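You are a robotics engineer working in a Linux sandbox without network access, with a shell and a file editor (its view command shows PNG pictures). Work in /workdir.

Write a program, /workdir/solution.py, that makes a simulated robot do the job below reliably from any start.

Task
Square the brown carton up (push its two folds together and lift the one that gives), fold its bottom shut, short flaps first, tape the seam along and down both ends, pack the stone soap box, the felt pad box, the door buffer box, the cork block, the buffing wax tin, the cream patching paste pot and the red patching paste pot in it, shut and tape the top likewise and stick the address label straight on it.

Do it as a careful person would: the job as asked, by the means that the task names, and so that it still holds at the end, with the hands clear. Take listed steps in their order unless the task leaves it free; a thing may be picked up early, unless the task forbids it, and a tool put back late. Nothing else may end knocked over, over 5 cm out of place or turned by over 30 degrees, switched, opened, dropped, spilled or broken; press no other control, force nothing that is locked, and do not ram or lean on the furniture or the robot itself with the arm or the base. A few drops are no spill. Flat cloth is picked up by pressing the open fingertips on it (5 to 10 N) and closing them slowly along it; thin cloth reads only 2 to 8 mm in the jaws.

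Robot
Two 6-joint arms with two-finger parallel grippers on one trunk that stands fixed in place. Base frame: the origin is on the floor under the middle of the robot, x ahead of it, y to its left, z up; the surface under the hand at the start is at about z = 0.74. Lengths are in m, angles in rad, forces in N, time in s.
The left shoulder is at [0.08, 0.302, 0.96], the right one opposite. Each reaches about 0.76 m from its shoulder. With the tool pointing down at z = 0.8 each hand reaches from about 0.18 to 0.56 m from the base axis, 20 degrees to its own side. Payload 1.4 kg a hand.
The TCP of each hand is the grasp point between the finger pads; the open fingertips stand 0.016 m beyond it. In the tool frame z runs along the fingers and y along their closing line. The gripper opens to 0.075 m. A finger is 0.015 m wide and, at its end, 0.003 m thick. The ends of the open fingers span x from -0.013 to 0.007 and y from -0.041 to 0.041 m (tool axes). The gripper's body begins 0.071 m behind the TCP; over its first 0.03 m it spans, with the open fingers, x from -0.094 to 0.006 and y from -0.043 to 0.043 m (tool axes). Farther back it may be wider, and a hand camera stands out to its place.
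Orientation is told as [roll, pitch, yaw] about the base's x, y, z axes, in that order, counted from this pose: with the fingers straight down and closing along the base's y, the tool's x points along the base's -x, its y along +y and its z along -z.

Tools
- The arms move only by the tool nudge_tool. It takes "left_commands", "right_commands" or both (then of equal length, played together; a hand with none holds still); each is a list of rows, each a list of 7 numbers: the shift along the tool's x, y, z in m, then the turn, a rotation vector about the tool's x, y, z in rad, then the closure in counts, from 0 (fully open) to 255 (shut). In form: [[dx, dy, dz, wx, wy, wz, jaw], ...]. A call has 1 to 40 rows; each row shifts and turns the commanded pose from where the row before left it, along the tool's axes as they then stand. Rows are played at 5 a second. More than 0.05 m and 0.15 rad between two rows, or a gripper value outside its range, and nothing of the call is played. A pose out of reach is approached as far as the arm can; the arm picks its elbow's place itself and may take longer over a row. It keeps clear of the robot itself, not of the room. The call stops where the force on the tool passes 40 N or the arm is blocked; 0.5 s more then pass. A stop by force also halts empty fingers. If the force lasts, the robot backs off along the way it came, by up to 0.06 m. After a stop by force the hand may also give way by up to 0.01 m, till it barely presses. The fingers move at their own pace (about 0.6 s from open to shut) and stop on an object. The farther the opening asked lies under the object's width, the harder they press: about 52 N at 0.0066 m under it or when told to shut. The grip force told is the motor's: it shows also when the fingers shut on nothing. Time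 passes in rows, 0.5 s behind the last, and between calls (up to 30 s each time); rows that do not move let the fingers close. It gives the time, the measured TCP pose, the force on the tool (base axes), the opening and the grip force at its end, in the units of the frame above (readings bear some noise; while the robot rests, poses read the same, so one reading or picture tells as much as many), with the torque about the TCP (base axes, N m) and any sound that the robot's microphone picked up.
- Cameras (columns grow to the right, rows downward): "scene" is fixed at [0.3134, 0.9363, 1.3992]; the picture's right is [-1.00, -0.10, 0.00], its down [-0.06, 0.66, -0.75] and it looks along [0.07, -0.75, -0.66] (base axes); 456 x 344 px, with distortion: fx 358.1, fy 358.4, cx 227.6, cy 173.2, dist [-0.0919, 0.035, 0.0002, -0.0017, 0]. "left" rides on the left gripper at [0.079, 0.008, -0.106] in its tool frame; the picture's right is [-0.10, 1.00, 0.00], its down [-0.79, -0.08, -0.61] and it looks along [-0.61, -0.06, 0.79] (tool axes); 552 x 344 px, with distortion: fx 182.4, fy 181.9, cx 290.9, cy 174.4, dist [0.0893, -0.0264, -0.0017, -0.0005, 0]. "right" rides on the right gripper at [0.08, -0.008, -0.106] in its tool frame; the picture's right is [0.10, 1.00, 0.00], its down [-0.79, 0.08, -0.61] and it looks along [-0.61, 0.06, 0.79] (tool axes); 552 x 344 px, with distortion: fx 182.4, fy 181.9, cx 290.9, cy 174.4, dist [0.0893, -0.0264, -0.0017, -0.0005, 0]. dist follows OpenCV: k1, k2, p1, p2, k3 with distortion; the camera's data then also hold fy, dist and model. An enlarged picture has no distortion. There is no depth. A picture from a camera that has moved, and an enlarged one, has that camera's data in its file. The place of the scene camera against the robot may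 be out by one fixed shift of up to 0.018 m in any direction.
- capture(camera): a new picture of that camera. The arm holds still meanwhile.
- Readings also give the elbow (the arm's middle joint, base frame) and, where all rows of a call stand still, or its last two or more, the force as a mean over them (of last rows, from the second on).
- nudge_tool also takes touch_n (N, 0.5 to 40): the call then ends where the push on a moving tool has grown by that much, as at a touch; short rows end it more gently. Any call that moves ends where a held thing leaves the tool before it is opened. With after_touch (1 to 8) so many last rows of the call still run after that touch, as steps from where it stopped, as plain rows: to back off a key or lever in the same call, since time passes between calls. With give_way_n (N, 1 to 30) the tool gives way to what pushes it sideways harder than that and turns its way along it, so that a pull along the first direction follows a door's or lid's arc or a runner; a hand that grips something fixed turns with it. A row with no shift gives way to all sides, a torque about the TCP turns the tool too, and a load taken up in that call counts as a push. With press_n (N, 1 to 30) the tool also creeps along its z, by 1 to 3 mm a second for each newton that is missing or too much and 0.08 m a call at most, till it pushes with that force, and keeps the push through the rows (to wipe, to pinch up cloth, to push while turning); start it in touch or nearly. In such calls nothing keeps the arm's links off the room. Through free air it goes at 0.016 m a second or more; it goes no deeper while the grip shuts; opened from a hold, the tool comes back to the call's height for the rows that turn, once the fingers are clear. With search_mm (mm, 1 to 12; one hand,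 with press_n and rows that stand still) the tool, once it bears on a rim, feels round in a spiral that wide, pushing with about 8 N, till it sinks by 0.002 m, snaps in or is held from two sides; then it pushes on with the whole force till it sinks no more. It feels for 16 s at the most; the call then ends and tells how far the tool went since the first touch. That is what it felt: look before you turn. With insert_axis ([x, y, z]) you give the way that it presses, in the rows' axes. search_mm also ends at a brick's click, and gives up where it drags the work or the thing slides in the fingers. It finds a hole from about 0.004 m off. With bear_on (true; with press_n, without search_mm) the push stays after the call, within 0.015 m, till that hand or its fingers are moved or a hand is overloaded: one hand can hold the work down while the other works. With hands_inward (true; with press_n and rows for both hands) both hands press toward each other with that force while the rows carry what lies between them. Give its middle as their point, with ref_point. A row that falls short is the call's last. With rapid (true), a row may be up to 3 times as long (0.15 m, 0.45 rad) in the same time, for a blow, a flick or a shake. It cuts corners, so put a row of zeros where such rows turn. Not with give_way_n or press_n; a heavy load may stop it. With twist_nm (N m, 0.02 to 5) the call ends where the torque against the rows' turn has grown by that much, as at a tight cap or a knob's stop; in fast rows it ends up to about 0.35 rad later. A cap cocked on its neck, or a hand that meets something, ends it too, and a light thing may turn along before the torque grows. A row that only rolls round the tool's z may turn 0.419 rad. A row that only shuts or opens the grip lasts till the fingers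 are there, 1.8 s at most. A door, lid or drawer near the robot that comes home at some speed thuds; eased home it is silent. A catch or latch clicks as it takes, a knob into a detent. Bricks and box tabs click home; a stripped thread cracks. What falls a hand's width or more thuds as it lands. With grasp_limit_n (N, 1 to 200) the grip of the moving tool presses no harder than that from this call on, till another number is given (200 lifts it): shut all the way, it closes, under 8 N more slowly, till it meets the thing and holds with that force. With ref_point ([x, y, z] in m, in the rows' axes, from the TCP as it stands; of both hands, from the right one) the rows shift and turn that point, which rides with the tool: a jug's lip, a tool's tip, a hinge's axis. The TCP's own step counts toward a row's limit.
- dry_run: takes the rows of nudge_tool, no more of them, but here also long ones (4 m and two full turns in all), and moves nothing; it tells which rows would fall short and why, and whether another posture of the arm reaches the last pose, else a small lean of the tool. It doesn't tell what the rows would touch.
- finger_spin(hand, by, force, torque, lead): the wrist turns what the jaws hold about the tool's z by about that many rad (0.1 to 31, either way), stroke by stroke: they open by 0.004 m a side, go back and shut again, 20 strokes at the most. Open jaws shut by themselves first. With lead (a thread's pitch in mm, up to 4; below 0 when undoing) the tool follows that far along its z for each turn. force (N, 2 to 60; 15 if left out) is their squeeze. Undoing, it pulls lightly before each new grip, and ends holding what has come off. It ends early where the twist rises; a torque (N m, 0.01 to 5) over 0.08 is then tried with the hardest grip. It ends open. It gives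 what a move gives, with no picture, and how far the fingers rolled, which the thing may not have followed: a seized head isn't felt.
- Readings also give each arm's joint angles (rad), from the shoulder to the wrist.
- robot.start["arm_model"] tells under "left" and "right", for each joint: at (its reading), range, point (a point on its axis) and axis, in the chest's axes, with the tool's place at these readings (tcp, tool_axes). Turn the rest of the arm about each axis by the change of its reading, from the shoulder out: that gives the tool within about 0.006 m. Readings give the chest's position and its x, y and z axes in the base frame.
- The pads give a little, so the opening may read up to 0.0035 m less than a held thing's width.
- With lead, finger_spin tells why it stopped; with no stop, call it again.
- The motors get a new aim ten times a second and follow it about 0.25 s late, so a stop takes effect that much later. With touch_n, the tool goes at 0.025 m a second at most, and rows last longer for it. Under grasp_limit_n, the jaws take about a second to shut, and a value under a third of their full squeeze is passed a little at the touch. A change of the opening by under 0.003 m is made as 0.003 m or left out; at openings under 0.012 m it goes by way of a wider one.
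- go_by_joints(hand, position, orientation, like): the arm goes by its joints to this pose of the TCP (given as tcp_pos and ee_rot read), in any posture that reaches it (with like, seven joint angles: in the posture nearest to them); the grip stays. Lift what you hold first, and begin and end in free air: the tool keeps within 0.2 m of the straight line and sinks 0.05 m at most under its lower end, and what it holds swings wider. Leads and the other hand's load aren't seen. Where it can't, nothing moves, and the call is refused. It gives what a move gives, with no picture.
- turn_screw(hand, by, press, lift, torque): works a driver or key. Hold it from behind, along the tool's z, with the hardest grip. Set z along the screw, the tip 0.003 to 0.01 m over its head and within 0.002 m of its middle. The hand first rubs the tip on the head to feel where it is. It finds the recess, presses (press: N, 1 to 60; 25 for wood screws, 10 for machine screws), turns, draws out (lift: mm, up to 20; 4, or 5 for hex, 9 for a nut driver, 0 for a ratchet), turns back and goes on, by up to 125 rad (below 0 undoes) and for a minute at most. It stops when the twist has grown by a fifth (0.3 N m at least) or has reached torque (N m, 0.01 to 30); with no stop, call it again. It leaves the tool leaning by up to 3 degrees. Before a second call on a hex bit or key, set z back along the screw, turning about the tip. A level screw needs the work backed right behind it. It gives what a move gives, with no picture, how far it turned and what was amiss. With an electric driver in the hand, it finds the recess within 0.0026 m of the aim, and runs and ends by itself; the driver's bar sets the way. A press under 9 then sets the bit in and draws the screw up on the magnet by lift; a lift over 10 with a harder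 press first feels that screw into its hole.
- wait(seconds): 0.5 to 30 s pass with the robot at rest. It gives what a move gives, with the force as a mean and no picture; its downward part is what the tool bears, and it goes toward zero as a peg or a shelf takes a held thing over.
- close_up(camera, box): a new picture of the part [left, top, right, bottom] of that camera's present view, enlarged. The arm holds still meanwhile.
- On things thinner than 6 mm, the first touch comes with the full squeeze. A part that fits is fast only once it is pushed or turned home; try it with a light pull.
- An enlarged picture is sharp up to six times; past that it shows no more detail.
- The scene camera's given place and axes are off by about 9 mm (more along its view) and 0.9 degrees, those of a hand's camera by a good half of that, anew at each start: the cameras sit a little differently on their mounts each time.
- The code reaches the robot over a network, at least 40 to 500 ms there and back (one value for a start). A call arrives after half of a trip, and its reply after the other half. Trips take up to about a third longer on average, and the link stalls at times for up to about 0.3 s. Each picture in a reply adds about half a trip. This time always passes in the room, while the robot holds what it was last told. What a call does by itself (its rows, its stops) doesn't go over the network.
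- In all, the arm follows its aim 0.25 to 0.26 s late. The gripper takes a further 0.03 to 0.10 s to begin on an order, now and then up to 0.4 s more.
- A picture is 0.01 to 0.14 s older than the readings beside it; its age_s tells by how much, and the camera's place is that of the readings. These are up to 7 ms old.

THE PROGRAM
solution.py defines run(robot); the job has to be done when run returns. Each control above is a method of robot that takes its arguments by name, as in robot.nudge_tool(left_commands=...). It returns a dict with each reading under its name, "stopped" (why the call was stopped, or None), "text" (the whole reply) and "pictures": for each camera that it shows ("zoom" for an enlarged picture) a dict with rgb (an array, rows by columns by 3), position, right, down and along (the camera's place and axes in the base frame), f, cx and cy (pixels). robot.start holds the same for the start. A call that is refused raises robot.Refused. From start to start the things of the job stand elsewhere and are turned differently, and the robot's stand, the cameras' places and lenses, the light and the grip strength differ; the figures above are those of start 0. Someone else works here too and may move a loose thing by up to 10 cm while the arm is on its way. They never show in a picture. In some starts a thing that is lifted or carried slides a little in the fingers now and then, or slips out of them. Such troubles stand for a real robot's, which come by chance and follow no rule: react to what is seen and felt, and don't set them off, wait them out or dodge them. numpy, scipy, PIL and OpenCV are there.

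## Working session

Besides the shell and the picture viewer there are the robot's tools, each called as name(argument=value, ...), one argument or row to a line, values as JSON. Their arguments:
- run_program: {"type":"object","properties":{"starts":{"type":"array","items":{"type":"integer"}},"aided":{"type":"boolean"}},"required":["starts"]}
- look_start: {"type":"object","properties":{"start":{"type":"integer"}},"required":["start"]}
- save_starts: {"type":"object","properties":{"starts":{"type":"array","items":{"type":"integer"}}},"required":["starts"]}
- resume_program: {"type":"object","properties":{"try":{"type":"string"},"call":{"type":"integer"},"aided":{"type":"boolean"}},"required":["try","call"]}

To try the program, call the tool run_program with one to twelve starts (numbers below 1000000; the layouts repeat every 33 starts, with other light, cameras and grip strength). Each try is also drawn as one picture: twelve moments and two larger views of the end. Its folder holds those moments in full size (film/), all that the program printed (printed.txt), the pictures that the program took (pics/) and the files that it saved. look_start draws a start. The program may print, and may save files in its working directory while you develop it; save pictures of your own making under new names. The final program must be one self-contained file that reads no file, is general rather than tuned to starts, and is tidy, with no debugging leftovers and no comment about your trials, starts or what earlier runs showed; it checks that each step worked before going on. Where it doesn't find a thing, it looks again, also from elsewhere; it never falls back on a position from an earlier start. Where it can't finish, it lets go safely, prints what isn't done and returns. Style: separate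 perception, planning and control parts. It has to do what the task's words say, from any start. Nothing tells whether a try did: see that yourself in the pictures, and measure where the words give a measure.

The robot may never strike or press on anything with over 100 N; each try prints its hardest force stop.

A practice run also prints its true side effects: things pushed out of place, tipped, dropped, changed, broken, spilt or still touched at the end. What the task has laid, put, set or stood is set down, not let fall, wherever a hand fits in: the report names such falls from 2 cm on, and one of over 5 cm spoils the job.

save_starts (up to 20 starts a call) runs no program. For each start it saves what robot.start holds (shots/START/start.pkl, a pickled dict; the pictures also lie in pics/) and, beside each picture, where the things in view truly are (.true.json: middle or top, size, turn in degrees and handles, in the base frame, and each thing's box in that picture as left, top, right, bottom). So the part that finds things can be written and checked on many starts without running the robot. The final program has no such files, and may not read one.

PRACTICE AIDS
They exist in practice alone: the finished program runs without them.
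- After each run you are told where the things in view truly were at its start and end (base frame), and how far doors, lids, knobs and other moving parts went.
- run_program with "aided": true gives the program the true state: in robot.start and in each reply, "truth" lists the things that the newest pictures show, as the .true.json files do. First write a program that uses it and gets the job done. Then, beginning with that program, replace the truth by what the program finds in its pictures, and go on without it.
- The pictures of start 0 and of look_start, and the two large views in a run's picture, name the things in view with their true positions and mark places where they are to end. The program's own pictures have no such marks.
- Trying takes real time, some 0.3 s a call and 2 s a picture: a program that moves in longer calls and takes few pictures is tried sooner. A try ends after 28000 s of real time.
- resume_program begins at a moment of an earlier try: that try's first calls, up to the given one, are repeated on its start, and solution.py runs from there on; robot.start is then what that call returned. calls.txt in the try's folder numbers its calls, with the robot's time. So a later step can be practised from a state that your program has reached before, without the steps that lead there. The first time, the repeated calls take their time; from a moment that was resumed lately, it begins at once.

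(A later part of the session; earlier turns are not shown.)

View /workdir/runs/128_start155/film.png

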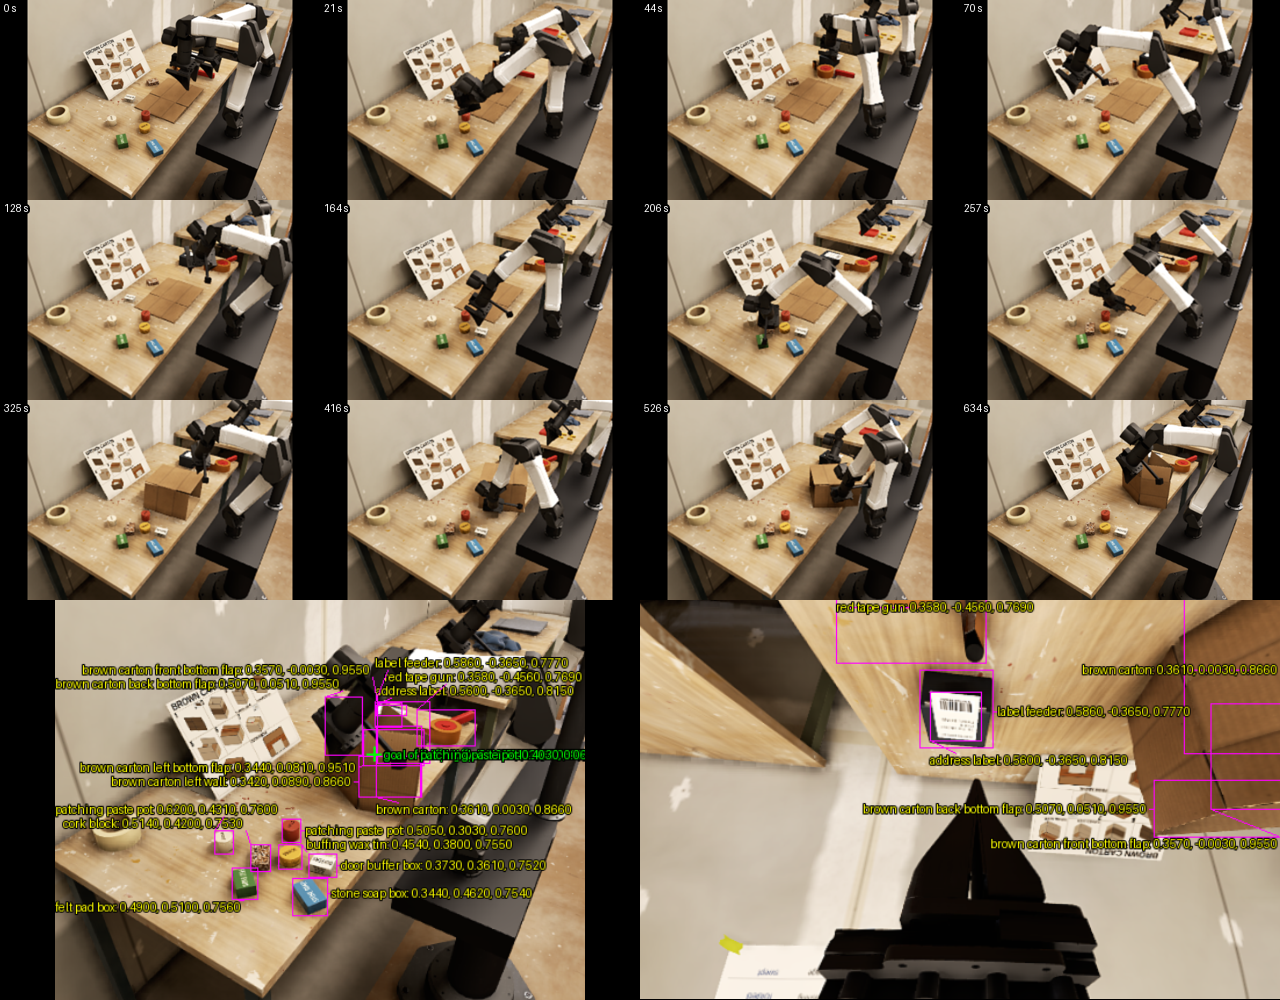

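```bash
cd /workdir; cat dev/mos.py | head -30; python3 dev/mos.py runs/128_start148 4 0.6 'pics/*_left.png'; cp tmp/m.png tmp/m148.png; ls runs/128_start155/pics | grep png | tr '\n' ' '; sed -n 100,260p runs/128_start155/calls.txt | cut -c1-200
```

```text
import sys,glob,cv2,numpy as np,os
# usage: mos.py rundir cols scale idx...   (idx = prefix of picture file); hand pictures are turned upright
d=sys.argv[1];cols=int(sys.argv[2]);sc=float(sys.argv[3]);ims=[]
fs=[]
for a in sys.argv[4:]:
    if '-' in a and a.replace('-','').isdigit():
        lo,hi=map(int,a.split('-'))
        for i in range(lo,hi+1): fs+=sorted(glob.glob(f'{d}/pics/{i:03d}_*.png'))
    elif a.isdigit(): fs+=sorted(glob.glob(f'{d}/pics/{int(a):03d}_*.png'))
    else: fs+=sorted(glob.glob(f'{d}/{a}'))
for f in fs:
    im=cv2.imread(f)
    im=cv2.resize(im,None,fx=sc,fy=sc,interpolation=cv2.INTER_CUBIC if sc>1 else cv2.INTER_AREA)
    cv2.putText(im,os.path.basename(f)[:-4],(4,16),0,0.5,(255,0,255),1,cv2.LINE_AA);ims.append(im)
H=max(i.shape[0] for i in ims);W=max(i.shape[1] for i in ims)
ims=[cv2.copyMakeBorder(i,0,H-i.shape[0],0,W-i.shape[1],0) for i in ims]
while len(ims)%cols: ims.append(np.zeros_like(ims[0]))
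cv2.imwrite('/workdir/tmp/m.png',np.vstack([np.hstack(ims[i:i+cols]) for i in range(0,len(ims),cols)]))
000_left.png 000_right.png 000_scene.png 002_left.png 003_zoom.png 004_right.png 005_zoom.png 008_left.png 009_zoom.png 011_right.png 012_zoom.png 014_left.png 016_right.png 017_zoom.png 019_left.png 021_right.png 023_left.png 025_right.png 027_left.png 028_right.png 031_left.png 032_right.png 034_left.png 035_right.png 038_left.png 039_right.png 042_left.png 044_right.png 046_left.png 047_right.png 050_left.png 051_right.png 054_left.png 055_right.png 057_left.png 058_right.png 061_left.png 062_right.png 065_right.png 071_right.png 079_right.png 085_left.png 104_left.png 108_left.png 111_left.png 114_left.png 132_left.png 133_right.png 138_left.png 139_right.png 150_left.png 151_right.png 168_zoom.png 169_zoom.png 180_zoom.png 181_zoom.png 195_zoom.png 196_zoom.png 208_zoom.png 209_zoom.png 223_zoom.png 224_zoom.png 236_zoom.png 237_zoom.png 249_zoom.png 250_zoom.png 264_zoom.png 265_zoom.png 287_zoom.png 288_zoom.png 291_zoom.png 292_zoom.png 294_zoom.png 295_zoom.png 100 195.4 s nudge_tool
101 197.5 s nudge_tool
102 201.5 s nudge_tool
103 202.8 s nudge_tool
104 204.1 s nudge_tool
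105 206.2 s nudge_tool
106 209.3 s nudge_tool
107 213.0 s nudge_tool
108 213.4 s capture
109 214.1 s capture
110 217.5 s nudge_tool
111 222.2 s nudge_tool
112 224.9 s nudge_tool
113 225.3 s capture
114 225.9 s capture
115 230.6 s nudge_tool
116 232.7 s nudge_tool
117 234.0 s nudge_tool
118 235.3 s nudge_tool
119 238.2 s nudge_tool
120 239.9 s nudge_tool
121 243.2 s nudge_tool
122 246.1 s nudge_tool
123 246.5 s capture
124 247.1 s capture
125 251.8 s nudge_tool
126 253.9 s nudge_tool
127 255.2 s nudge_tool
128 256.5 s nudge_tool
129 259.4 s nudge_tool
130 261.1 s nudge_tool
131 265.4 s nudge_tool
132 268.7 s nudge_tool
133 271.6 s nudge_tool
134 274.7 s nudge_tool
135 290.6 s wait
136 294.5 s nudge_tool
137 297.4 s nudge_tool
138 297.8 s close_up
139 298.4 s close_up
140 303.6 s nudge_tool
141 305.2 s nudge_tool
142 306.5 s nudge_tool
143 307.8 s nudge_tool
144 310.3 s nudge_tool
145 315.9 s nudge_tool
146 321.4 s nudge_tool
147 324.7 s nudge_tool
148 325.1 s close_up
149 325.7 s close_up
150 335.9 s nudge_tool
151 338.5 s nudge_tool
152 339.8 s nudge_tool
153 341.0 s nudge_tool
154 344.8 s nudge_tool
155 346.4 s nudge_tool
156 349.4 s nudge_tool
157 352.5 s nudge_tool
158 368.4 s wait
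159 372.3 s nudge_tool
160 375.2 s nudge_tool
161 375.6 s close_up
162 376.2 s close_up
163 381.8 s nudge_tool
164 383.3 s nudge_tool
165 384.6 s nudge_tool
166 385.9 s nudge_tool
167 388.4 s nudge_tool
168 390.5 s nudge_tool
169 393.0 s nudge_tool
170 398.3 s nudge_tool
171 403.4 s nudge_tool
172 406.7 s nudge_tool
173 407.1 s close_up
174 407.7 s close_up
175 416.4 s nudge_tool
176 418.7 s nudge_tool
177 420.0 s nudge_tool
178 421.3 s nudge_tool
179 425.0 s nudge_tool
180 426.9 s nudge_tool
181 429.8 s nudge_tool
182 432.9 s nudge_tool
183 448.7 s wait
184 452.6 s nudge_tool
185 455.9 s nudge_tool
186 456.3 s close_up
187 456.9 s close_up
188 462.1 s nudge_tool
189 463.6 s nudge_tool
190 464.9 s nudge_tool
191 466.2 s nudge_tool
192 468.7 s nudge_tool
193 470.8 s nudge_tool
194 473.3 s nudge_tool
195 478.4 s nudge_tool
196 483.5 s nudge_tool
197 486.9 s nudge_tool
198 487.3 s close_up
199 487.9 s close_up
200 496.4 s nudge_tool
201 498.7 s nudge_tool
202 500.0 s nudge_tool
203 501.3 s nudge_tool
204 505.0 s nudge_tool
205 506.7 s nudge_tool
206 508.2 s nudge_tool
207 509.9 s nudge_tool
208 512.6 s nudge_tool
209 516.6 s nudge_tool
210 517.0 s close_up
211 517.6 s close_up
212 523.3 s nudge_tool
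213 524.9 s nudge_tool
214 526.1 s nudge_tool
215 527.4 s nudge_tool
216 530.0 s nudge_tool
217 532.0 s nudge_tool
218 534.5 s nudge_tool
219 536.8 s nudge_tool
220 539.2 s nudge_tool
221 544.8 s nudge_tool
222 550.1 s nudge_tool
223 553.4 s nudge_tool
224 553.8 s close_up
225 554.5 s close_up
226 561.1 s nudge_tool
227 562.8 s nudge_tool
228 564.1 s nudge_tool
229 565.4 s nudge_tool
230 567.1 s nudge_tool
231 569.2 s nudge_tool
232 571.1 s nudge_tool
233 573.0 s nudge_tool
234 575.3 s nudge_tool
235 577.0 s nudge_tool
236 578.9 s nudge_tool
237 580.2 s nudge_tool
238 581.5 s nudge_tool
239 583.0 s nudge_tool
240 584.4 s nudge_tool
241 585.7 s nudge_tool
242 606.5 s wait
243 609.8 s nudge_tool
244 612.5 s nudge_tool
245 612.9 s close_up
246 613.5 s close_up
247 618.1 s nudge_tool
248 618.5 s close_up
249 619.1 s close_up
250 624.3 s nudge_tool
251 624.7 s close_up
252 625.3 s close_up
253 630.2 s nudge_tool
254 631.9 s nudge_tool
255 634.2 s nudge_tool
```

View /workdir/tmp/m148.png

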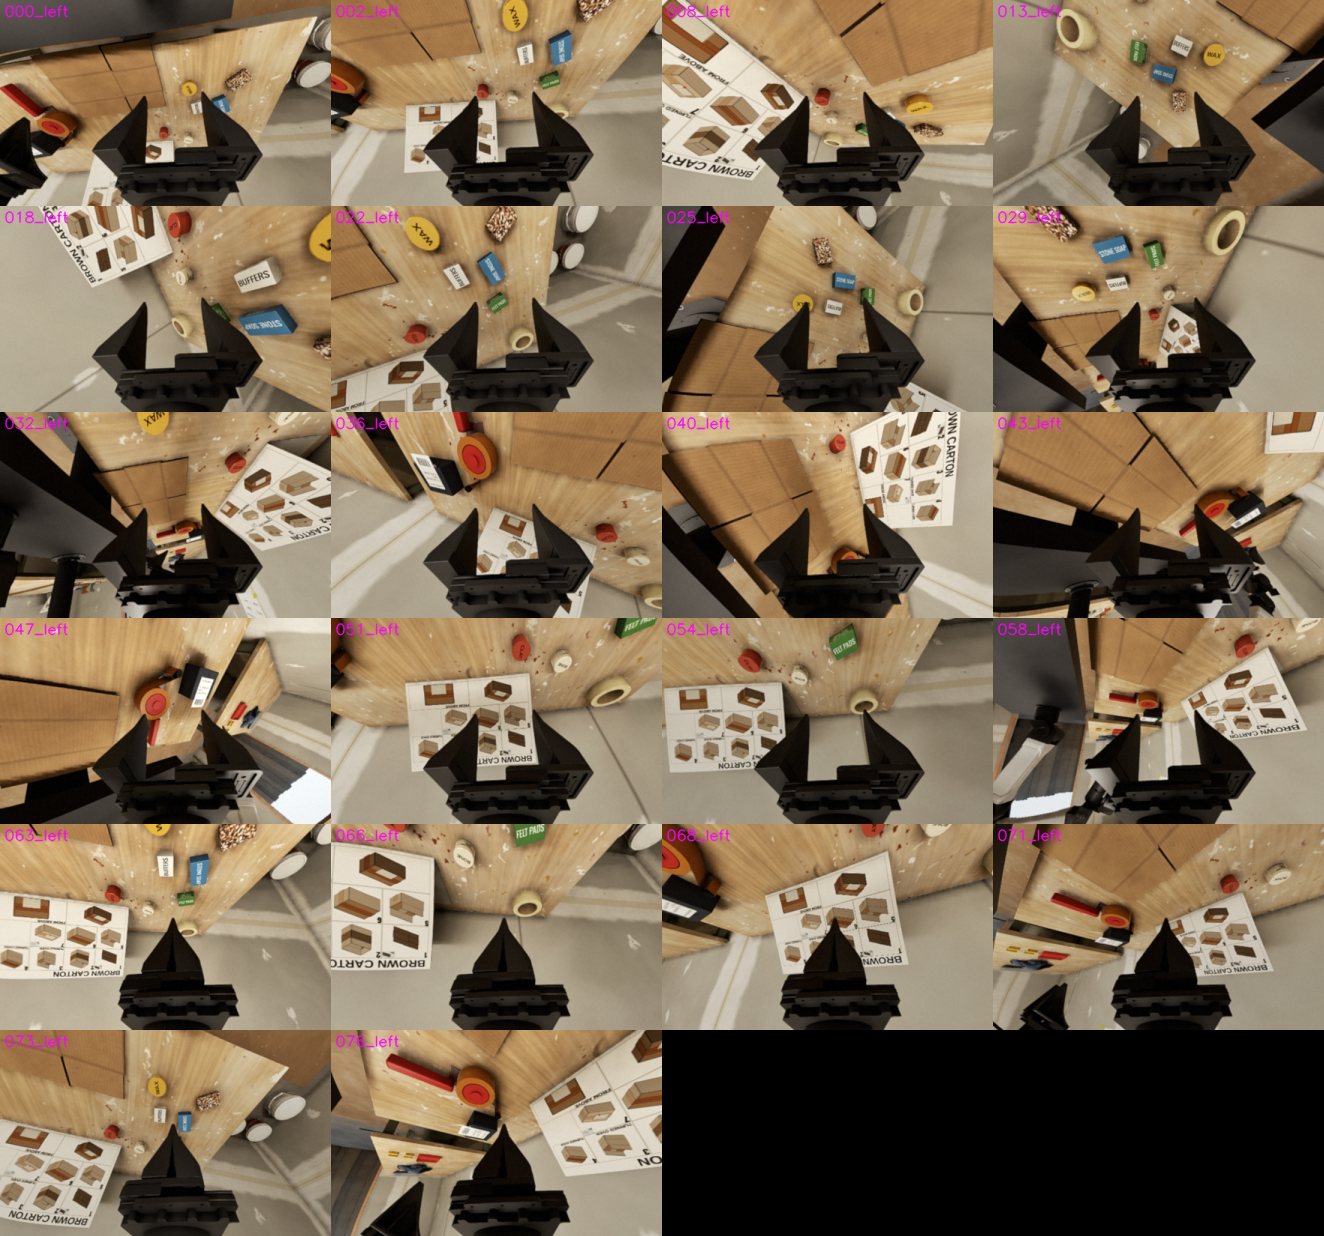

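```bash
cd /workdir; cat dev/dbg.py; python3 dev/mos.py runs/128_start155 4 0.6 168-295; cp tmp/m.png tmp/m155.png
```

```text
import time,pickle,os,sys,json,traceback
import job
from job import *
np.set_printoptions(precision=4,suppress=True,linewidth=200)
_log=[None]
def log(*a):
    if _log[0] is None: _log[0]=open('log.txt','a')
    print(*a,file=_log[0],flush=True)
class D: cv=[];sounds=True;n=0;T={};all=[];tag='';keep=True;verbose=False;split=0;strict=True;when=lambda fr:True;fix=(.009,.001,1.2)
_call=Rig.call;_look=Rig.look;_play=Rig.play
def note(r):
    for t in r.get('truth',[]):
        t=dict(t)
        for k in ('centre','top'):
            if k in t: t[k]=(about_z(rad(D.fix[2]))@t[k]+[D.fix[0],D.fix[1],0]).round(4).tolist()
        if 'yaw' in t: t['yaw']+=D.fix[2]
        D.T[t['name'].replace('brown carton ','')]=dict(t,n=D.n)
    if 'truth' in r: D.all=r['truth']
def call(s,tool,**k):
    r=_call(s,tool,**k);D.n+=1;note(r)
    for l in r.get('text','').split('\n'):
        if l and ':' not in l[:45] and 'joints allow' not in l and tool not in('capture','close_up'): log(f'    #{D.n} NOTE',l)
    if r.get('heard') and D.sounds and set(str(r['heard']).replace(',','').split())-{'rip'}: log(f'    #{D.n} heard',r['heard'])
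    return r
def look(s,camera,box=None):
    v=_look(s,camera,box)
    if D.keep:
        os.makedirs('v',exist_ok=True);nm=f"v/{D.n:03d}_{camera[0]}{'z' if box is not None else ''}_{sys._getframe(2).f_code.co_name[:8]}"
        cv2.imwrite(nm+'.png',v.rgb[...,::-1]);pickle.dump((v,D.all),open(nm+'.pkl','wb'));v.name=nm
    return v
def caller():
    fr=sys._getframe(2)
    while fr.f_code.co_name in('each','go','attempt','<listcomp>','settle','<lambda>'): fr=fr.f_back
    return fr
def play(s,*paths,**k):
    fr=caller();tag=fr.f_code.co_name
    for p in paths:
        m=min(reach_margin(p.hand,r[0]) for r in p.rows)
        if m<0: log('  !! margin',tag,fr.f_lineno,p.hand,round(m,2),[np.degrees(solve_arm(p.hand,r[0])[0]).round() for r in p.rows if reach_margin(p.hand,r[0])==m][0])
    n=max(len(p.rows) for p in paths)
    if D.split and n>2*D.split and D.verbose and tag in D.verbose and D.when(fr) and sys._getframe(1).f_code.co_name!='go':
        import copy
        for i in range(0,n,D.split):
            qs=[copy.copy(p) for p in paths]
            for q in qs: q.rows=q.rows[i:i+D.split] or q.rows[-1:]
            _play(s,*qs,**k)
            if tag=='roll':
                L=fr.f_locals;p,R=s.pose('right');q=p+R@L['seam'].roller-L['carton'].centre;L['top']=L['seam'].top
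                log('   roller %.0f %.0f %.0f'%(q@L['carton'].left*1e3,q@L['carton'].far*1e3,(q[2]+BENCH-L['top'])*1e3),s.reply.get('heard'),np.round(s.reply['right_wrist_force']))
            else: D.each(s,f' .{i+D.split}',[p.hand for p in paths])
        return
    try: _play(s,*paths,**k)
    except Stopped as e:
        log(f'  STOP #{D.n} {tag}:{fr.f_lineno}',str(e)[:150]);show(s,'   ',[p.hand for p in paths]);raise
    if tag=='push_folds':
        L=fr.f_locals
        if 'at_fold' not in L: D.pf=['z%.1f'%(s.miss('right')[2]*1e3)]
        elif s.arms['right'].push.any(): D.pf.append('%s s%.0f'%((s.miss('right')*1e3).round().astype(int),L['span']()*1e3))
    if tag=='clamp' and 'first' in fr.f_locals and s.arms['left'].push.any() and fr.f_locals['carton'].is_tube():
        L=fr.f_locals;log(f'#{D.n} squeeze %.1f'%(((s.miss('right')-s.miss('left'))@L['across']-2*L['allowance'])*1e3),state().split('|')[0])
    if tag=='roll' and 'seam' in fr.f_locals:
        L=fr.f_locals;p,R=s.pose('right');q=p+R@L['seam'].roller-L['carton'].centre;L['top']=L['seam'].top
        tag='roll %.0f %.0f %.0f'%(q@L['carton'].left*1e3,q@L['carton'].far*1e3,(q[2]+BENCH-L['top'])*1e3)
    if D.verbose is True or D.verbose and not D.split and tag.split()[0] in D.verbose and D.when(fr): show(s,tag,[p.hand for p in paths],True)
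D.each=lambda *a:show(*a)
Rig.call=call;Rig.look=look;Rig.play=play
def state():
    o=[]
    for k,t in D.T.items():
        if t['n']>=D.n and 'now' in t and abs(t['now'])>2.5 and 'wall' not in k and not('bottom' in k and abs(t['now']-90)<1): o.append(f"{''.join(w[0] for w in k.split())}={t['now']:.0f}")
    if any(k.endswith('wall') and t['n']>=D.n for k,t in D.T.items()) and abs(shear())>3: o.append(f'W={90-shear():.1f}')
    t=D.T.get('brown carton')
    if t and t['n']>=D.n: o.append(f"|{[round(x*1000) for x in t['centre']]} y{t['yaw']:.0f} t{t['tilt']}")
    return ' '.join(sorted(o))
def show(g,tag='',hands=HANDS,st=True):
    o=f"#{D.n} t={g.reply['clock']:.0f} {tag}"
    for h in hands:
        p,R=g.pose(h)
        o+=f" {h[0].upper()}{(p*1000).round().astype(int).tolist()} e{(g.miss(h)*1000).round().astype(int).tolist()} F{np.round(g.reply[h+'_wrist_force']).astype(int).tolist()} w{g.width(h)*1000:.0f}"
    log((o+(' '+state() if st else '')).replace(', ',','))
def ckpt(obj,name):
    g=obj if isinstance(obj,Rig) else obj.rig
    rb,rp=g.robot,g.reply;g.robot=None;g.reply={k:v for k,v in rp.items() if k!='pictures'}
    pickle.dump((obj,D.n,D.T,D.all,D.fix),open(f'ck_{name}.pkl','wb'));g.robot,g.reply=rb,rp
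    log('CKPT',name,'call',D.n,'t',rp['clock'])
def restore(robot,path):
    obj,D.n,D.T,D.all,D.fix=pickle.load(open('/workdir/runs/'+path,'rb'))
    (obj if isinstance(obj,Rig) else obj.rig).robot=robot
    return remap(obj)
def shear():
    ws=[(v['n'],v['now'] if 'back' not in k else 180-v['now']) for k,v in D.T.items() if k.endswith('wall')]
    return 90-max(ws)[1]
def t_flat():
    t=D.T['brown carton'];return Place(t['centre'],t['yaw']+90)
def t_lying():
    t=D.T['brown carton'];p=Place(t['centre'],wrap(t['yaw']+90,180));return Place(p.at(-0.0765*sind(shear())),p.yaw)
def t_stand():
    t=D.T['brown carton'];sh=shear();a=wrap(t['yaw']+90,180);fr=np.array(t['centre']);i=np.array(D.T['inside']['top'])
    s=np.sign((i-fr)@heading(a));return Place(fr+s*0.0765*heading(a-sh),a-sh/2)
def t_gun():
    t=D.T['red tape gun'];p=Place(t['centre'],t['yaw']);return Place(p.at(0.008,0.033),p.yaw)
def zoom(g,point,half,cam='scene'):
    v=g.lenses[cam] if cam=='scene' else g.look(cam)
    u=v.project(np.array(point,float));r=half*v.lens[0,0]/norm(point-v.position);H,W=v.rgb.shape[:2]
    return g.look(cam,[max(0,u[0]-r*1.3),max(0,u[1]-r),min(W,u[0]+r*1.3),min(H,u[1]+r)])
def edge(c,d): return Place(c.at(0,d),c.yaw)
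def t_up():
    t=D.T['brown carton'];a=t['yaw']+90
    return Place(np.array(t['centre'])-.0765*heading(a-shear()*0),a)
def fmt(p): return '(%.0f,%.0f,%.1f)'%(p.centre[0]*1e3,p.centre[1]*1e3,p.yaw)
def tplace(t): return Place(about_z(rad(D.fix[2]))@t['centre']+[D.fix[0],D.fix[1],0],t['yaw']+D.fix[2]+90*(t['size'][0]<t['size'][1]))
def t_inside(c):
    o=[]
    for t in D.all:
        if any(w in t['name'] for w in('box','pot','tin','cork')):
            p=about_z(rad(D.fix[2]))@t['centre']+[D.fix[0],D.fix[1],0]-c.centre
            if norm(p[:2])<.13: o.append('%s(%.0f,%.0f,%.0f y%.0f t%d)'%(t['name'][:4],p@c.left*1e3,p@c.far*1e3,(p[2]-t['size'][2]/2)*1e3,wrap(t['yaw']+D.fix[2]-c.yaw-90*(t['size'][0]>=t['size'][1]),180),t['tilt']))
    return ' '.join(o)
def align(j):
    "rigid shift from truth to the robot's frame, from the goods as found"
    a,b=[],[]
    for g in GOODS[:5]:
        if g.name in D.T: a.append(D.T[g.name]['centre']);b.append(j.places[g].centre)
    if 'red tape gun' in D.T: a.append(t_gun().centre);b.append(j.places['gun'].centre)
    if len(a)<3: return
    a,b=np.array(a)[:,:2],np.array(b)[:,:2];ca,cb=a.mean(0),b.mean(0);H=(a-ca).T@(b-cb);th=np.arctan2(H[0,1]-H[1,0],H[0,0]+H[1,1])
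    R=about_z(th)[:2,:2];sh=cb-R@ca;D.fix=(*sh,np.degrees(th));D.T={}
    log('fix',np.round(D.fix,4),'res',(np.linalg.norm(a@R.T+sh-b,axis=1)*1e3).round())
def wrapm(cls,name,before=None,after=None):
    f=getattr(cls,name)
    def w(s,*a,**k):
        if before: before(s,*a,**k)
        r=f(s,*a,**k)
        if after: after(s,r,*a,**k)
        return r
    w.__name__=name;setattr(cls,name,w)
def t_carton(c):
    try:
        t=D.T['brown carton']
        if t['n']<D.n-1: return '?'
        if c.lying: p=Place(t['centre'],c.place.yaw+wrap(t['yaw']+90-c.place.yaw,180));q=p.centre-c.place.centre
        else:
            a=c.place.yaw+wrap(t['yaw']+90-c.place.yaw,180);q=np.array(t['centre'])-c.place.centre;s=np.sign(q@c.place.far);p=Place(t['centre'],a);q=q-s*.0765*p.far
        return 'err(%.0f,%.0f,%.1f)'%(q@c.place.left*1e3,q@c.place.far*1e3,p.yaw-c.place.yaw)
    except Exception as e: return repr(e)
_fc=job.fit_carton
def fc(carton,sights,*a):
    c,f=_fc(carton,sights,*a);D.fits.append(f'{f.score:.2f}/e{f.edges:.2f}/v{f.in_view:.2f}')
    if D.keep and hasattr(sights[0].view,'name'): pickle.dump((carton,a,c,[x.view.name for x in sights],[x.bench_tone for x in sights],D.T,D.fix),open(f'v/fit_{D.n:03d}_{len(D.fits)}.pk','wb'))
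    return c,f
D.fits=[];job.fit_carton=fc
def after_see(j,r,*a,**k):
    c=j.carton
    log(f"#{D.n} t={j.rig.reply['clock']:.0f} see<{sys._getframe(2).f_code.co_name}",c.end,'lying'*c.lying,fmt(c.place),' '.join(f'{k[0]}{v:.0f}' for k,v in c.angles.items() if v),*D.fits,t_carton(c),state());D.fits=[]
wrapm(Job,'see_carton',None,after_see)
_fit=job.fit;_fn=job.fit_near
def report(f):
    fr=sys._getframe(2);n=fr.f_code.co_name;L=fr.f_locals
    if n=='still_there': log(f"#{D.n} still {str(L['thing'])[:9]} {f.score:.2f}/v{f.in_view:.2f}",fmt(f.place),'d%.0f,%.0f z%.0f'%(norm(f.place.centre-L['old'].centre)*1e3,f.place.yaw-L['old'].yaw,f.rise*1e3))
    if n in('in_slot','label_lies'): log(f"#{D.n} {n} {f.score:.2f}/v{f.in_view:.2f}",'d%.0f,%.0f'%(norm(f.place.centre-L['place'].centre)*1e3,f.place.yaw-L['place'].yaw))
    if n=='take_label': log(f"#{D.n} feeder {f.score:.2f} tilt",L['tilt'],'skew',L['skew'])
    return f
job.fit=lambda *a:report(_fit(*a));job.fit_near=lambda *a:report(_fn(*a))
_tc=job.tape_cover
def tc(c,s,side):
    r=_tc(c,s,side);D.cv.append(round(r,2))
    if side==-1: log(f'#{D.n} cover',D.cv);D.cv=[]
    if D.keep: pickle.dump((c,[s.view.name],[s.bench_tone]),open(f'v/cover_{D.n:03d}_{s.view.camera[0]}.pk','wb'))
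    return r
job.tape_cover=tc
wrapm(Job,'search',lambda j,t:log(f'#{D.n} SEARCH',t),lambda j,r,t:log(f'#{D.n}  found',r,fmt(j.places[t]) if t in j.places else 'gone'))
wrapm(Hands,'back_off',lambda h:log(f'#{D.n} back_off'))
wrapm(Hands,'push_folds',None,lambda h,r,f:log(f'#{D.n} push_folds',round(h.fold_rise,4),bool(r),*D.pf,state()))
wrapm(Hands,'lift_good',None,lambda h,r,g,*p:log(f'#{D.n} lift',g.good.name[:9],r,'w%.0f'%(h.rig.width('left')*1e3),'turn%d p%d r%d a%d s%d'%(g.turn,g.pitch,g.roll,g.askew,g.shift*1e3)))
wrapm(Hands,'grip_gun',None,lambda h,r,*a:log(f'#{D.n} lift gun',r,'w%.0f'%(h.rig.width('right')*1e3)))
STEPS='survey make_room square_up stand_up fold_shut tape turn_over pack fold_shut tape put_gun_back stick_label'.split()
def steps(robot,first=0,last=99,ck=None):
    "run steps first..last of the job with a checkpoint after each"
    if ck: j=restore(robot,ck)
    else: D.fix=(0,0,0);note(robot.start);j=Job(robot)
    for i,nm in list(enumerate(STEPS))[first:last+1]:
        keep=D.keep;D.keep=keep and i>0
        try: j.carry_out(getattr(j,nm))
        except Exception as e:
            log('FAILED',i,nm,repr(e),''.join(traceback.format_tb(e.__traceback__)[-3:])[-500:] if not isinstance(e,Trouble) else '',*D.fits);D.fits=[];j.rig.look('scene');j.let_go();return j
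        D.keep=keep
        if i==0: align(j);log(*[str(t)[:5]+fmt(p) for t,p in j.places.items()],'bench',fmt(j.bench))
        if nm=='pack': log(t_inside(j.carton.place))
        ckpt(j,f'{i:02d}')
    if last>=11: j.let_go()
    return j
def clamp_each(s,tag,hs):
    t=D.T['brown carton'];yaw=t['yaw']+90;tl=t['tilt'];c=np.array(t['centre'])
    ax=-heading(yaw)*cosd(tl)+Z*sind(tl);up=heading(yaw)*sind(tl)+Z*cosd(tl);lf=heading(yaw+90)
    log(tag,*[(np.array([ax,up,lf])@(s.tip(h)-c)*1e3).round().astype(int) for h in HANDS],*[(s.miss(h)*1e3).round().astype(int) for h in HANDS],*[np.round(s.reply[h+'_wrist_force']).astype(int) for h in HANDS],state())
def remap(j):
    by={g.name:g for g in GOODS}
    for d in(j.places,j.hands.blocks):
        for k in list(d):
            if isinstance(k,Good): d[by[k.name]]=d.pop(k)
    return j
def flap_trace():
    "log each increment of a long flap fold against the true carton"
    def each(s,*paths,**k):
        fr=sys._getframe(1);r=play(s,*paths,**k);M=fr.f_locals;L=fr.f_back.f_locals
        if fr.f_code.co_name=='bend' and 'short' in L and not L['short']:
            keep=D.keep;D.keep=False;s.look('scene');D.keep=keep
            t=D.T['brown carton'];c=L['carton'].place;a=c.yaw+wrap(t['yaw']+90-c.yaw,180);q=np.array(t['centre'])-c.centre
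            p=Place(np.array(t['centre'])-np.sign(q@c.far)*.0765*heading(a),a);rim=RIM[L['carton'].end]
            def rel(h):
                v=s.tip(h)-p.centre;x=.0765-v@p.far*SIDE[h];z=v[2]+BENCH-rim
                return 'r%.0f a%.0f'%(np.hypot(x,z)*1e3,np.degrees(np.arctan2(x,z)))
            log(f'#{D.n}','aim',round(M['target']),'slid %.0f %.0f %.0f'%((p.centre-c.centre)@c.left*1e3,(p.centre-c.centre)@c.far*1e3,p.yaw-c.yaw),
                *[f"{h[0].upper()} {rel(h)} e{L['flaps'][h].effort:.2f}" for h in HANDS],*[x for x in state().split('|')[0].split() if x[0] in 'bf'])
        return r
    Rig.play=each
wrapm(Hands,'tug',None,lambda h,r,w:log(f'#{D.n} tug'))
_em=Hands.emptied
def em(h,hand):
    if sys._getframe(1).f_code.co_name=='put_in': log(f'#{D.n} put',(h.rig.miss(hand)*1e3).round().astype(int))
    return _em(h,hand)
Hands.emptied=em
def spoil(end,lag):
    "make the first long flap fold of this end leave one flap behind"
    b=Hands.bend
    def once(h,flaps,lead,slack):
        L=sys._getframe(1).f_locals
        if L['short'] or L['carton'].end!=end: return b(h,flaps,lead,slack)
        Hands.bend=b;log('SPOIL',end,lag);o=HANDS[lag=='left']
        for f in flaps.values(): f.full_turn=58
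        b(h,flaps,lead,slack)
        h.rig.play(h.along(lag,flaps[lag],[50,40,30,20],[.7,.4,.1,0]),h.along(o,flaps[o],[55,55,60,65],[.7,.5,.4,.4]))
        h.rig.play(h.rig.path(o).line(flaps[o].touch(92)[0],rows=8,push=-Z*9));flaps[lag].aimed=20;flaps[o].aimed=92
    Hands.bend=once
def start_no(): return int(re.search(r'start(\d+)',os.getcwd())[1]) if 'start' in os.getcwd() else None
def spoil_raise(at):
    "let go of the walls once at this angle"
    r=Hands.raise_walls
    def once(h,flat,at_fold,first,rest=0):
        Hands.raise_walls=r;rig=h.rig;log('SPOIL raise',at)
        left,right=rig.path('left'),rig.path('right')
        for angle in range(50,at+1,5):
            squeeze=np.interp(angle,[45,60,90],[6,4,2.5]);left.hold(push=-Z*2-flat.left*squeeze);right.through([at_fold(angle)],push=flat.left*squeeze-Z*2)
        rig.play(left.hold(3,push=ZERO).hold(3).by(flat.left*.05+Z*.1),right.hold(1,push=ZERO).by(Z*.04,rows=3))
    Hands.raise_walls=once
def gun_truth(c):
    T={t['name']:t for t in D.all}
    if 'red tape gun' not in T or 'brown carton' not in T: return '?'
    g,t=T['red tape gun'],T['brown carton'];a=c.yaw+wrap(t['yaw']+90-c.yaw,180);far=heading(a);left=heading(a+90)
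    mid=np.array(t['centre']);sg=np.sign((about_z(rad(D.fix[2]))@mid+[D.fix[0],D.fix[1],0]-c.centre)@far);mid=mid-sg*.0765*far
    top=t['centre'][2]+.0505+.0035
    f=lambda p:np.array([(p-mid)@left,p[2]-top]);C,H=f(np.array(g['centre'])),f(np.array(g['handles'][0]))
    d=C-H;tilt=np.degrees(np.arctan2(d[0],-d[1]));o=[]
    for s in (1,):
        tl=tilt+s*10.7;ah=np.array([sind(tl),-cosd(tl)]);lf=np.array([cosd(tl),sind(tl)])*-s
        o.append((tl,(C+.140*ah-.052*lf)*1e3))
    return ' | '.join('tilt %.1f roller %.0f %.0f'%(tl,*r) for tl,r in o)+' across %.0f'%((np.array(g['centre'])-mid)@far*1e3)
def tape_trace():
    p=Rig.play
    def each(s,*paths,**k):
        fr=sys._getframe(1);r=p(s,*paths,**k)
        if fr.f_code.co_name=='roll':
            L=fr.f_locals;pos,R=s.pose('right');q=pos+R@L['seam'].roller-L['carton'].centre;L['top']=L['seam'].top
            if D.tape_look and gun_truth(L['carton'])=='?': kp=D.keep;D.keep=False;s.look('scene');D.keep=kp
            log(f'#{D.n} aim %.0f %.0f p%.0f d%.0f'%(L['stations'][-1][0]*1e3,L['stations'][-1][1]*1e3,*L['stations'][-1][3:]),'read %.0f %.0f %.0f'%(q@L['carton'].left*1e3,(q[2]+BENCH-L['top'])*1e3,q@L['carton'].far*1e3),gun_truth(L['carton']))
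        return r
    Rig.play=each
D.tape_look=True
def fold_each(s,tag,hs):
    kp=D.keep;D.keep=False;s.look('scene');D.keep=kp
    t=D.T['brown carton'];p=Place(t['centre'],wrap(t['yaw']+90,180));W=90-shear()
    fold=p.at(-.112-.15*cosd(W),0,BENCH+CARD/2+.15*sind(W));pos,R=s.pose('right');low=pos+R@(TIP-Y*s.width('right')/2)
    f=lambda v:[round(float(x)*1e3) for x in(v@p.left,v@p.far,v[2])]
    log(f'#{D.n}',tag,'W%.1f'%W,'y%.0f'%(p.centre[1]*1e3),'R',f(low-fold),'L',f(s.tip('left')-p.at(.112)),'pushR',s.arms['right'].push.round(0),'eR',f(s.miss('right')),'eL',f(s.miss('left')))

_gs=job.gun_seat
def gs(a,b):
    r=_gs(a,b);log(f'#{D.n} seat %.1f %d'%(r[0]*1e3,r[1]));return r
job.gun_seat=gs
```

View /workdir/tmp/m155.png

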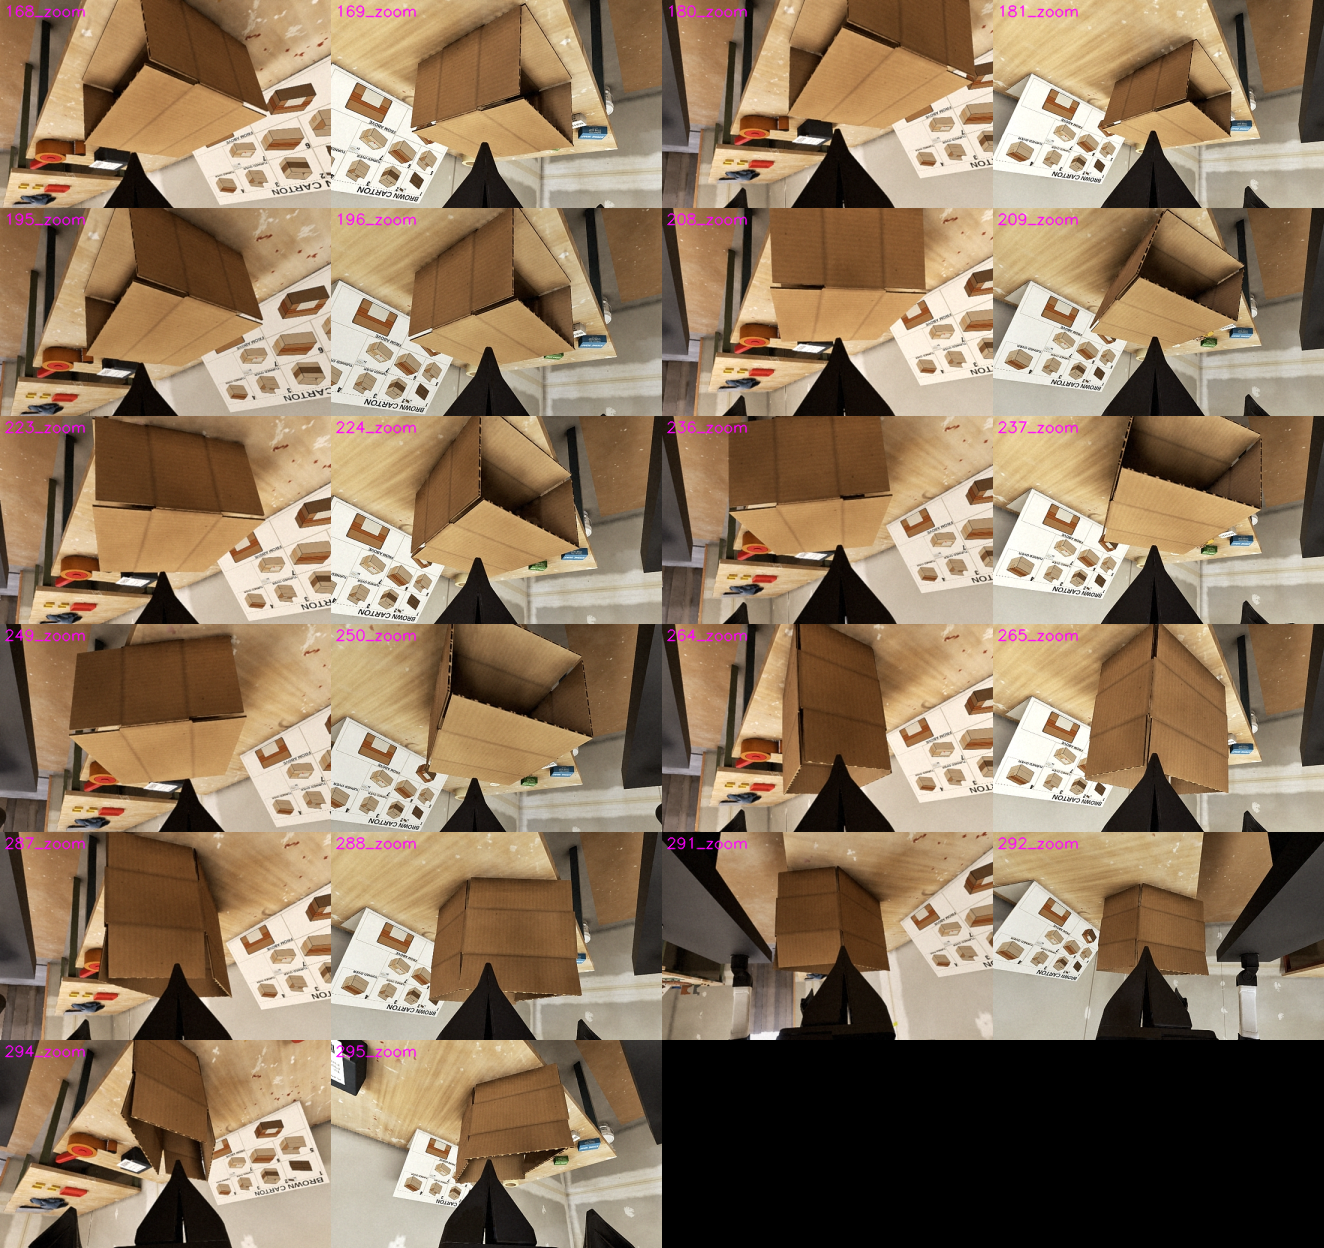

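```bash
cd /workdir; sed -n 1,215p src/60_job.py
```

```text
# ======================================================================================================================
# The job
# ======================================================================================================================

class Hold:
    """What a hand holds, balls that cover it, and how it was taken: its place, the hand's pose and its opening."""

    def __init__(self, thing, hull, place, pose, opening):
        self.thing, self.hull, self.place, self.pose, self.opening = thing, hull, place, pose, opening


class Hands:
    """The single moves of the job. Each raises Stopped where the robot is halted."""

    def __init__(self, rig):
        self.rig = rig
        self.blocks = {}      # what stands on the bench
        self.held = {}        # the Hold of each hand that has one
        self.fold_rise = 0.0  # how much higher than reckoned the fingertip has to be to catch the flat carton's fold

    def travel(self, hand, pose, opening=None):
        """A path through free air to this pose, round the things on the bench. Open fingers shut only once on their way."""
        path = self.rig.path(hand)
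        before = path.opening
        hull = hand_hull(max(path.opening, opening or 0, self.rig.width(hand)))
        if hand in self.held:
            hull = np.vstack([hull, self.held[hand].hull])
        for via in clear_way(hand, path.pose, pose, hull, [TRUNK, *self.blocks.values()]):
            path.swing(via, opening=opening, push=ZERO)
        for i, (via, asked, push) in enumerate(path.rows[:-3][:3]):
            path.rows[i] = via, max(asked, before), push
        return path

    def go(self, opening=None, **poses):
        """Through free air to these poses, starting anew where the way is cut short."""
        for tries_left in (2, 1, 0):
            try:
                return self.rig.play(*[self.travel(hand, pose, opening) for hand, pose in poses.items()])
            except Stopped as stop:
                if isinstance(stop, Dropped) or not tries_left:
                    raise

    def emptied(self, hand):
        self.rig.arms[hand].carried, self.rig.arms[hand].push_point = [], TIP
        return self.held.pop(hand, None)

    def set_down(self, hand, pose):
        """Set what a hand holds down with the hand at this pose, and let go of it."""
        rig = self.rig
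        self.go(**{hand: hover(hand, pose)})
        rig.settle(hand, tolerance=0.003)
        rig.play(rig.path(hand).line(pose, step=0.008))
        opening = self.emptied(hand).opening
        rig.play(rig.path(hand).hold(2).hold(3, opening=opening).line(hover(hand, hover(hand, pose)), step=0.02))

    def back_off(self):
        """After a stop: ease all pushes, let go of the carton, and draw the hands back from it."""
        rig = self.rig
        for hand in HANDS:
            path = rig.path(hand)
            pinching = hand not in self.held and path.opening < rig.width(hand) - 0.001
            path.hold(3, push=ZERO, opening=0.04 if pinching else None)
            if path.pose[0][2] < 1.0:
                path.line(within_reach(hand, shifted(backed(path.pose, 0.03), Z * 0.03)), step=0.012)
            try:
                rig.play(path, grasp_limit_n=FULL_GRIP)
            except Stopped:
                continue

    def drag_flat(self, start, end):
        rig = self.rig
        paths = []
        for hand in HANDS:
            way = drag_way(hand, start, end)
            path = rig.path(hand).line(shifted(way[0], Z * 0.012)).line(way[0], rows=2).hold(2, push=-Z * 5)
            for pose in way[1:]:
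                path.line(pose, rows=1 + int(norm(end.centre - start.centre) / 0.1))
            paths.append(path.hold().hold(push=ZERO).by(Z * 0.06))
        rig.play(*paths)

    def to_left_fold(self, flat, lean=35):
        """The left hand's path that stands its fingertips on the bench there, as a stop."""
        stop = fold_stop(flat, lean)
        return self.travel('left', shifted(stop, Z * 0.04), 0).line(stop, rows=4).hold(2, push=-Z * 3)

    def push_folds(self, flat):
        """Push the folds together and lift the right one half way. Returns its poses by angle, or None if it didn't give.

        A fingertip that is too high rides over the fold, and one that is too low only meets the wall under it."""
        rig = self.rig
        beside = shifted(fold_way(flat, -FOLD_HEIGHT)(2), -flat.left * 0.014)

        def span():
            return norm(rig.tip('left') - rig.tip('right'))

        rig.play(self.to_left_fold(flat.moved(0.006)),
                 self.travel('right', shifted(beside, Z * 0.04), FOLD_OPENING).line(beside, rows=4).hold(2, push=-Z * 5))
        rise = np.clip(rig.miss('right')[2], -0.006, 0.004) + 0.0015 + self.fold_rise
        at_fold = fold_way(flat.moved(0.018), rise)
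        rig.play(rig.path('right').hold(push=ZERO).line(shifted(at_fold(2), -flat.left * 0.03), rows=2)
                 .by(flat.left * 0.004, rows=2))
        rig.settle('right', tolerance=0.001)
        rig.play(rig.path('right').line(shifted(at_fold(2), flat.left * 0.014), rows=9))
        rig.play(rig.path('left').hold(3, push=-Z * 2 - flat.left * 7),
                 rig.path('right').line(at_fold(2), rows=3, push=flat.left * 7))
        flat_span, gave, farther = span(), False, rig.miss('right') @ flat.left
        if flat_span > 2 * FLAT_HALF - 0.035:
            at_fold = fold_way(flat.moved(0.018 + farther / 2), rise)
            left, right = rig.path('left'), rig.path('right')
            for angle, squeeze in ((2, 14), (2, 21), (3, 28), (4, 30), (6, 30), (8, 28), (10, 24), (12, 20), (14, 17),
                                   (17, 14), (21, 11), (25, 9), (30, 8), (35, 7), (40, 7), (45, 7)):
                left.hold(push=-Z * 2 - flat.left * squeeze)
                right.through([at_fold(angle)], push=flat.left * squeeze - Z * np.interp(angle, [10, 40], [0, 2]))
            rig.play(left, right)
            gave = 0.014 < flat_span - span() < 0.04
        if gave:
            return at_fold
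        self.fold_rise += 0.0009 if span() > 2 * FLAT_HALF - 0.035 else -0.0013
        rig.play(rig.path('left').hold(8, push=ZERO).by(flat.left * 0.01 + Z * 0.04),
                 rig.path('right').line(shifted(at_fold(4), -flat.left * 0.005), rows=8, push=ZERO).by(-flat.left * 0.02)
                 .by(Z * 0.04))
        return None

    def take_folds(self, start, flat, angle):
        """Push a tube whose end walls have sprung back to that angle to the flat carton's place, and raise them again."""
        rig = self.rig
        rig.play(self.to_left_fold(start, np.interp(angle, [30, 70], [12, 35]))
                 .line(fold_stop(flat), step=0.008, turn=0.06, rows=3, push=-(Z + flat.left) * 2))
        flat = flat.moved(rig.miss('left') @ flat.left)
        at_fold = fold_way(flat.moved(0.012), -0.006)
        beside = shifted(at_fold(angle), -flat.left * 0.015)
        rig.play(rig.path('left').line(fold_stop(flat), rows=2, push=-Z * 3),
                 self.travel('right', shifted(beside, Z * 0.04), FOLD_OPENING))
        rig.settle('right')
        rig.play(rig.path('right').line(beside, rows=5).hold(3, push=-Z * 2)
                 .line(at_fold(angle), rows=5, push=(flat.left - Z) * 2))
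        self.raise_walls(flat, at_fold, angle, angle)

    def raise_walls(self, flat, at_fold, first, rest=0):
        """Go on until the walls stand; then take the left hand away, and hold them past square to set the creases."""
        rig = self.rig
        left, right = rig.path('left'), rig.path('right')
        for angle in np.linspace(first, 92, int((92 - first) / 5) + 2)[1:]:
            squeeze = max(2, np.interp(angle, [10, 21, 30, 45, 60, 90], [20, 11, 8, 6, 4, 2.5]) * min(1, (angle - rest) / 20))
            left.hold(push=-Z * 2 - flat.left * squeeze)
            right.through([at_fold(angle)], push=flat.left * squeeze - Z * np.interp(angle, [40, 75, 90], [2, 5.5, 9]))
        rig.play(left, right)
        rig.play(rig.path('left').by(flat.left * 0.015 + Z * 0.01, rows=3, push=ZERO).by(flat.left * 0.06 + Z * 0.14))
        rig.play(rig.path('right').through([at_fold(angle) for angle in np.linspace(96, OVERBEND, 10)], push=-Z * 4))
        rig.wait(15)
        right = rig.path('right').through([at_fold(angle) for angle in np.linspace(OVERBEND, 100, 8)], push=-Z * 2)
        rig.play(right.hold(2, push=ZERO).by(Z * 0.03 - flat.left * 0.02, step=0.012))

    def pull_corners(self, carton, peak):
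        """Pull a standing tube's two blunt corners apart, and hold its walls that far past square to set the creases."""
        rig = self.rig
        ways = {hand: corner_way(hand, carton, np.linspace(carton.angles['shear'], peak, 12)) for hand in HANDS}
        over = {hand: within_reach(hand, shifted(ways[hand][0], Z * 0.05)) for hand in HANDS}
        pull = unit(carton.corner(carton.angles['shear'])) * 2.5
        self.go(FOLD_OPENING, **over)
        rig.settle(*HANDS)
        rig.play(*[rig.path(hand).line(way[0], rows=4).line(way[1], rows=4).through(way[2:], push=pull * SIDE[hand])
                   for hand, way in ways.items()])
        rig.wait(8)
        rig.play(*[rig.path(hand).through(way[::-1], push=ZERO).line(over[hand], rows=3) for hand, way in ways.items()])

    def clamp(self, carton, steps):
        """Take the carton by its end walls between the fingertips of both hands, and move it through the steps.

        An open tube shears unless it is squeezed lightly, by fingertips that are just opposite each other."""
        rig = self.rig
        ways = clamp_ways(steps)
        outward = {hand: carton.place.left * SIDE[hand] for hand in HANDS}
        squeeze, across = TUBE_SQUEEZE if carton.is_tube() else SQUEEZE, Z if carton.lying else carton.place.far
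        self.go(0, **{hand: within_reach(hand, shifted(ways[hand][0], outward[hand] * 0.03 + Z * 0.05)) for hand in HANDS})
        rig.play(*[rig.path(hand).line(shifted(ways[hand][0], outward[hand] * 0.015)) for hand in HANDS])
        rig.settle(*HANDS)
        allowance = 0.0
        for tries_left in (4, 3, 2, 1, 0):
            first = {hand: shifted(ways[hand][0], across * allowance * SIDE[hand]) for hand in HANDS}
            rig.play(*[rig.path(hand).line(first[hand], rows=3).hold(4, push=-outward[hand] * squeeze) for hand in HANDS])
            uneven = (rig.miss('right') - rig.miss('left')) @ across - 2 * allowance
            if -0.002 < uneven < 0.003 or not tries_left or not carton.is_tube():
                break
            allowance += uneven * 0.4
            rig.play(*[rig.path(hand).hold(2, push=ZERO).by(outward[hand] * 0.015, rows=3) for hand in HANDS])
        paths = {hand: rig.path(hand) for hand in HANDS}
        for left, right in zip(ways['left'][1:], ways['right'][1:]):
            inward = unit(right[0] + right[1] @ TIP - left[0] - left[1] @ TIP) * squeeze
            paths['left'].through([left], push=inward)
            paths['right'].through([right], push=-inward)
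        for hand, path in paths.items():
            path.hold(2).hold(3, push=ZERO).by(steps[-1][0].left * SIDE[hand] * 0.018, rows=3)
            path.line(within_reach(hand, shifted(path.pose, Z * 0.06 + steps[-1][0].left * SIDE[hand] * 0.007)))
        rig.play(*paths.values())

    def fold_pair(self, carton, short, peak, seconds):
        """Both hands bend two opposite flaps together, so that their pushes cancel, and hold them to set the creases.

        Of long flaps that rest unevenly, only the one that is behind is bent."""
        rig = self.rig
        rests = [carton.angles[name] for name in (SHORT_FLAPS if short else LONG_FLAPS)]
        flaps = {hand: Flap(hand, carton.place, RIM[carton.end], short, min(rests) if peak > 0 else max(rests), peak)
                 for hand in HANDS}
        if not short and np.ptp(rests) > 12:
            behind, ahead = (HANDS[i] for i in np.argsort(rests))
            flaps[ahead] = Brace(ahead, carton.place, RIM[carton.end], flaps[behind])
        first = {hand: shifted(flap.touch(0)[0], flap.outward * flap.sense * 0.018) for hand, flap in flaps.items()}
        self.go(0, **{hand: shifted(first[hand], Z * 0.045) for hand in HANDS})
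        rig.play(*[rig.path(hand).line(first[hand]) for hand in HANDS])
        rig.settle(*HANDS)
        rig.play(*[rig.path(hand).line(flaps[hand].touch(0)[0], rows=3) for hand in HANDS])
        self.bend(flaps, 28 if short else 15, 6 if peak > 120 else 10)
        rig.wait(seconds)
```

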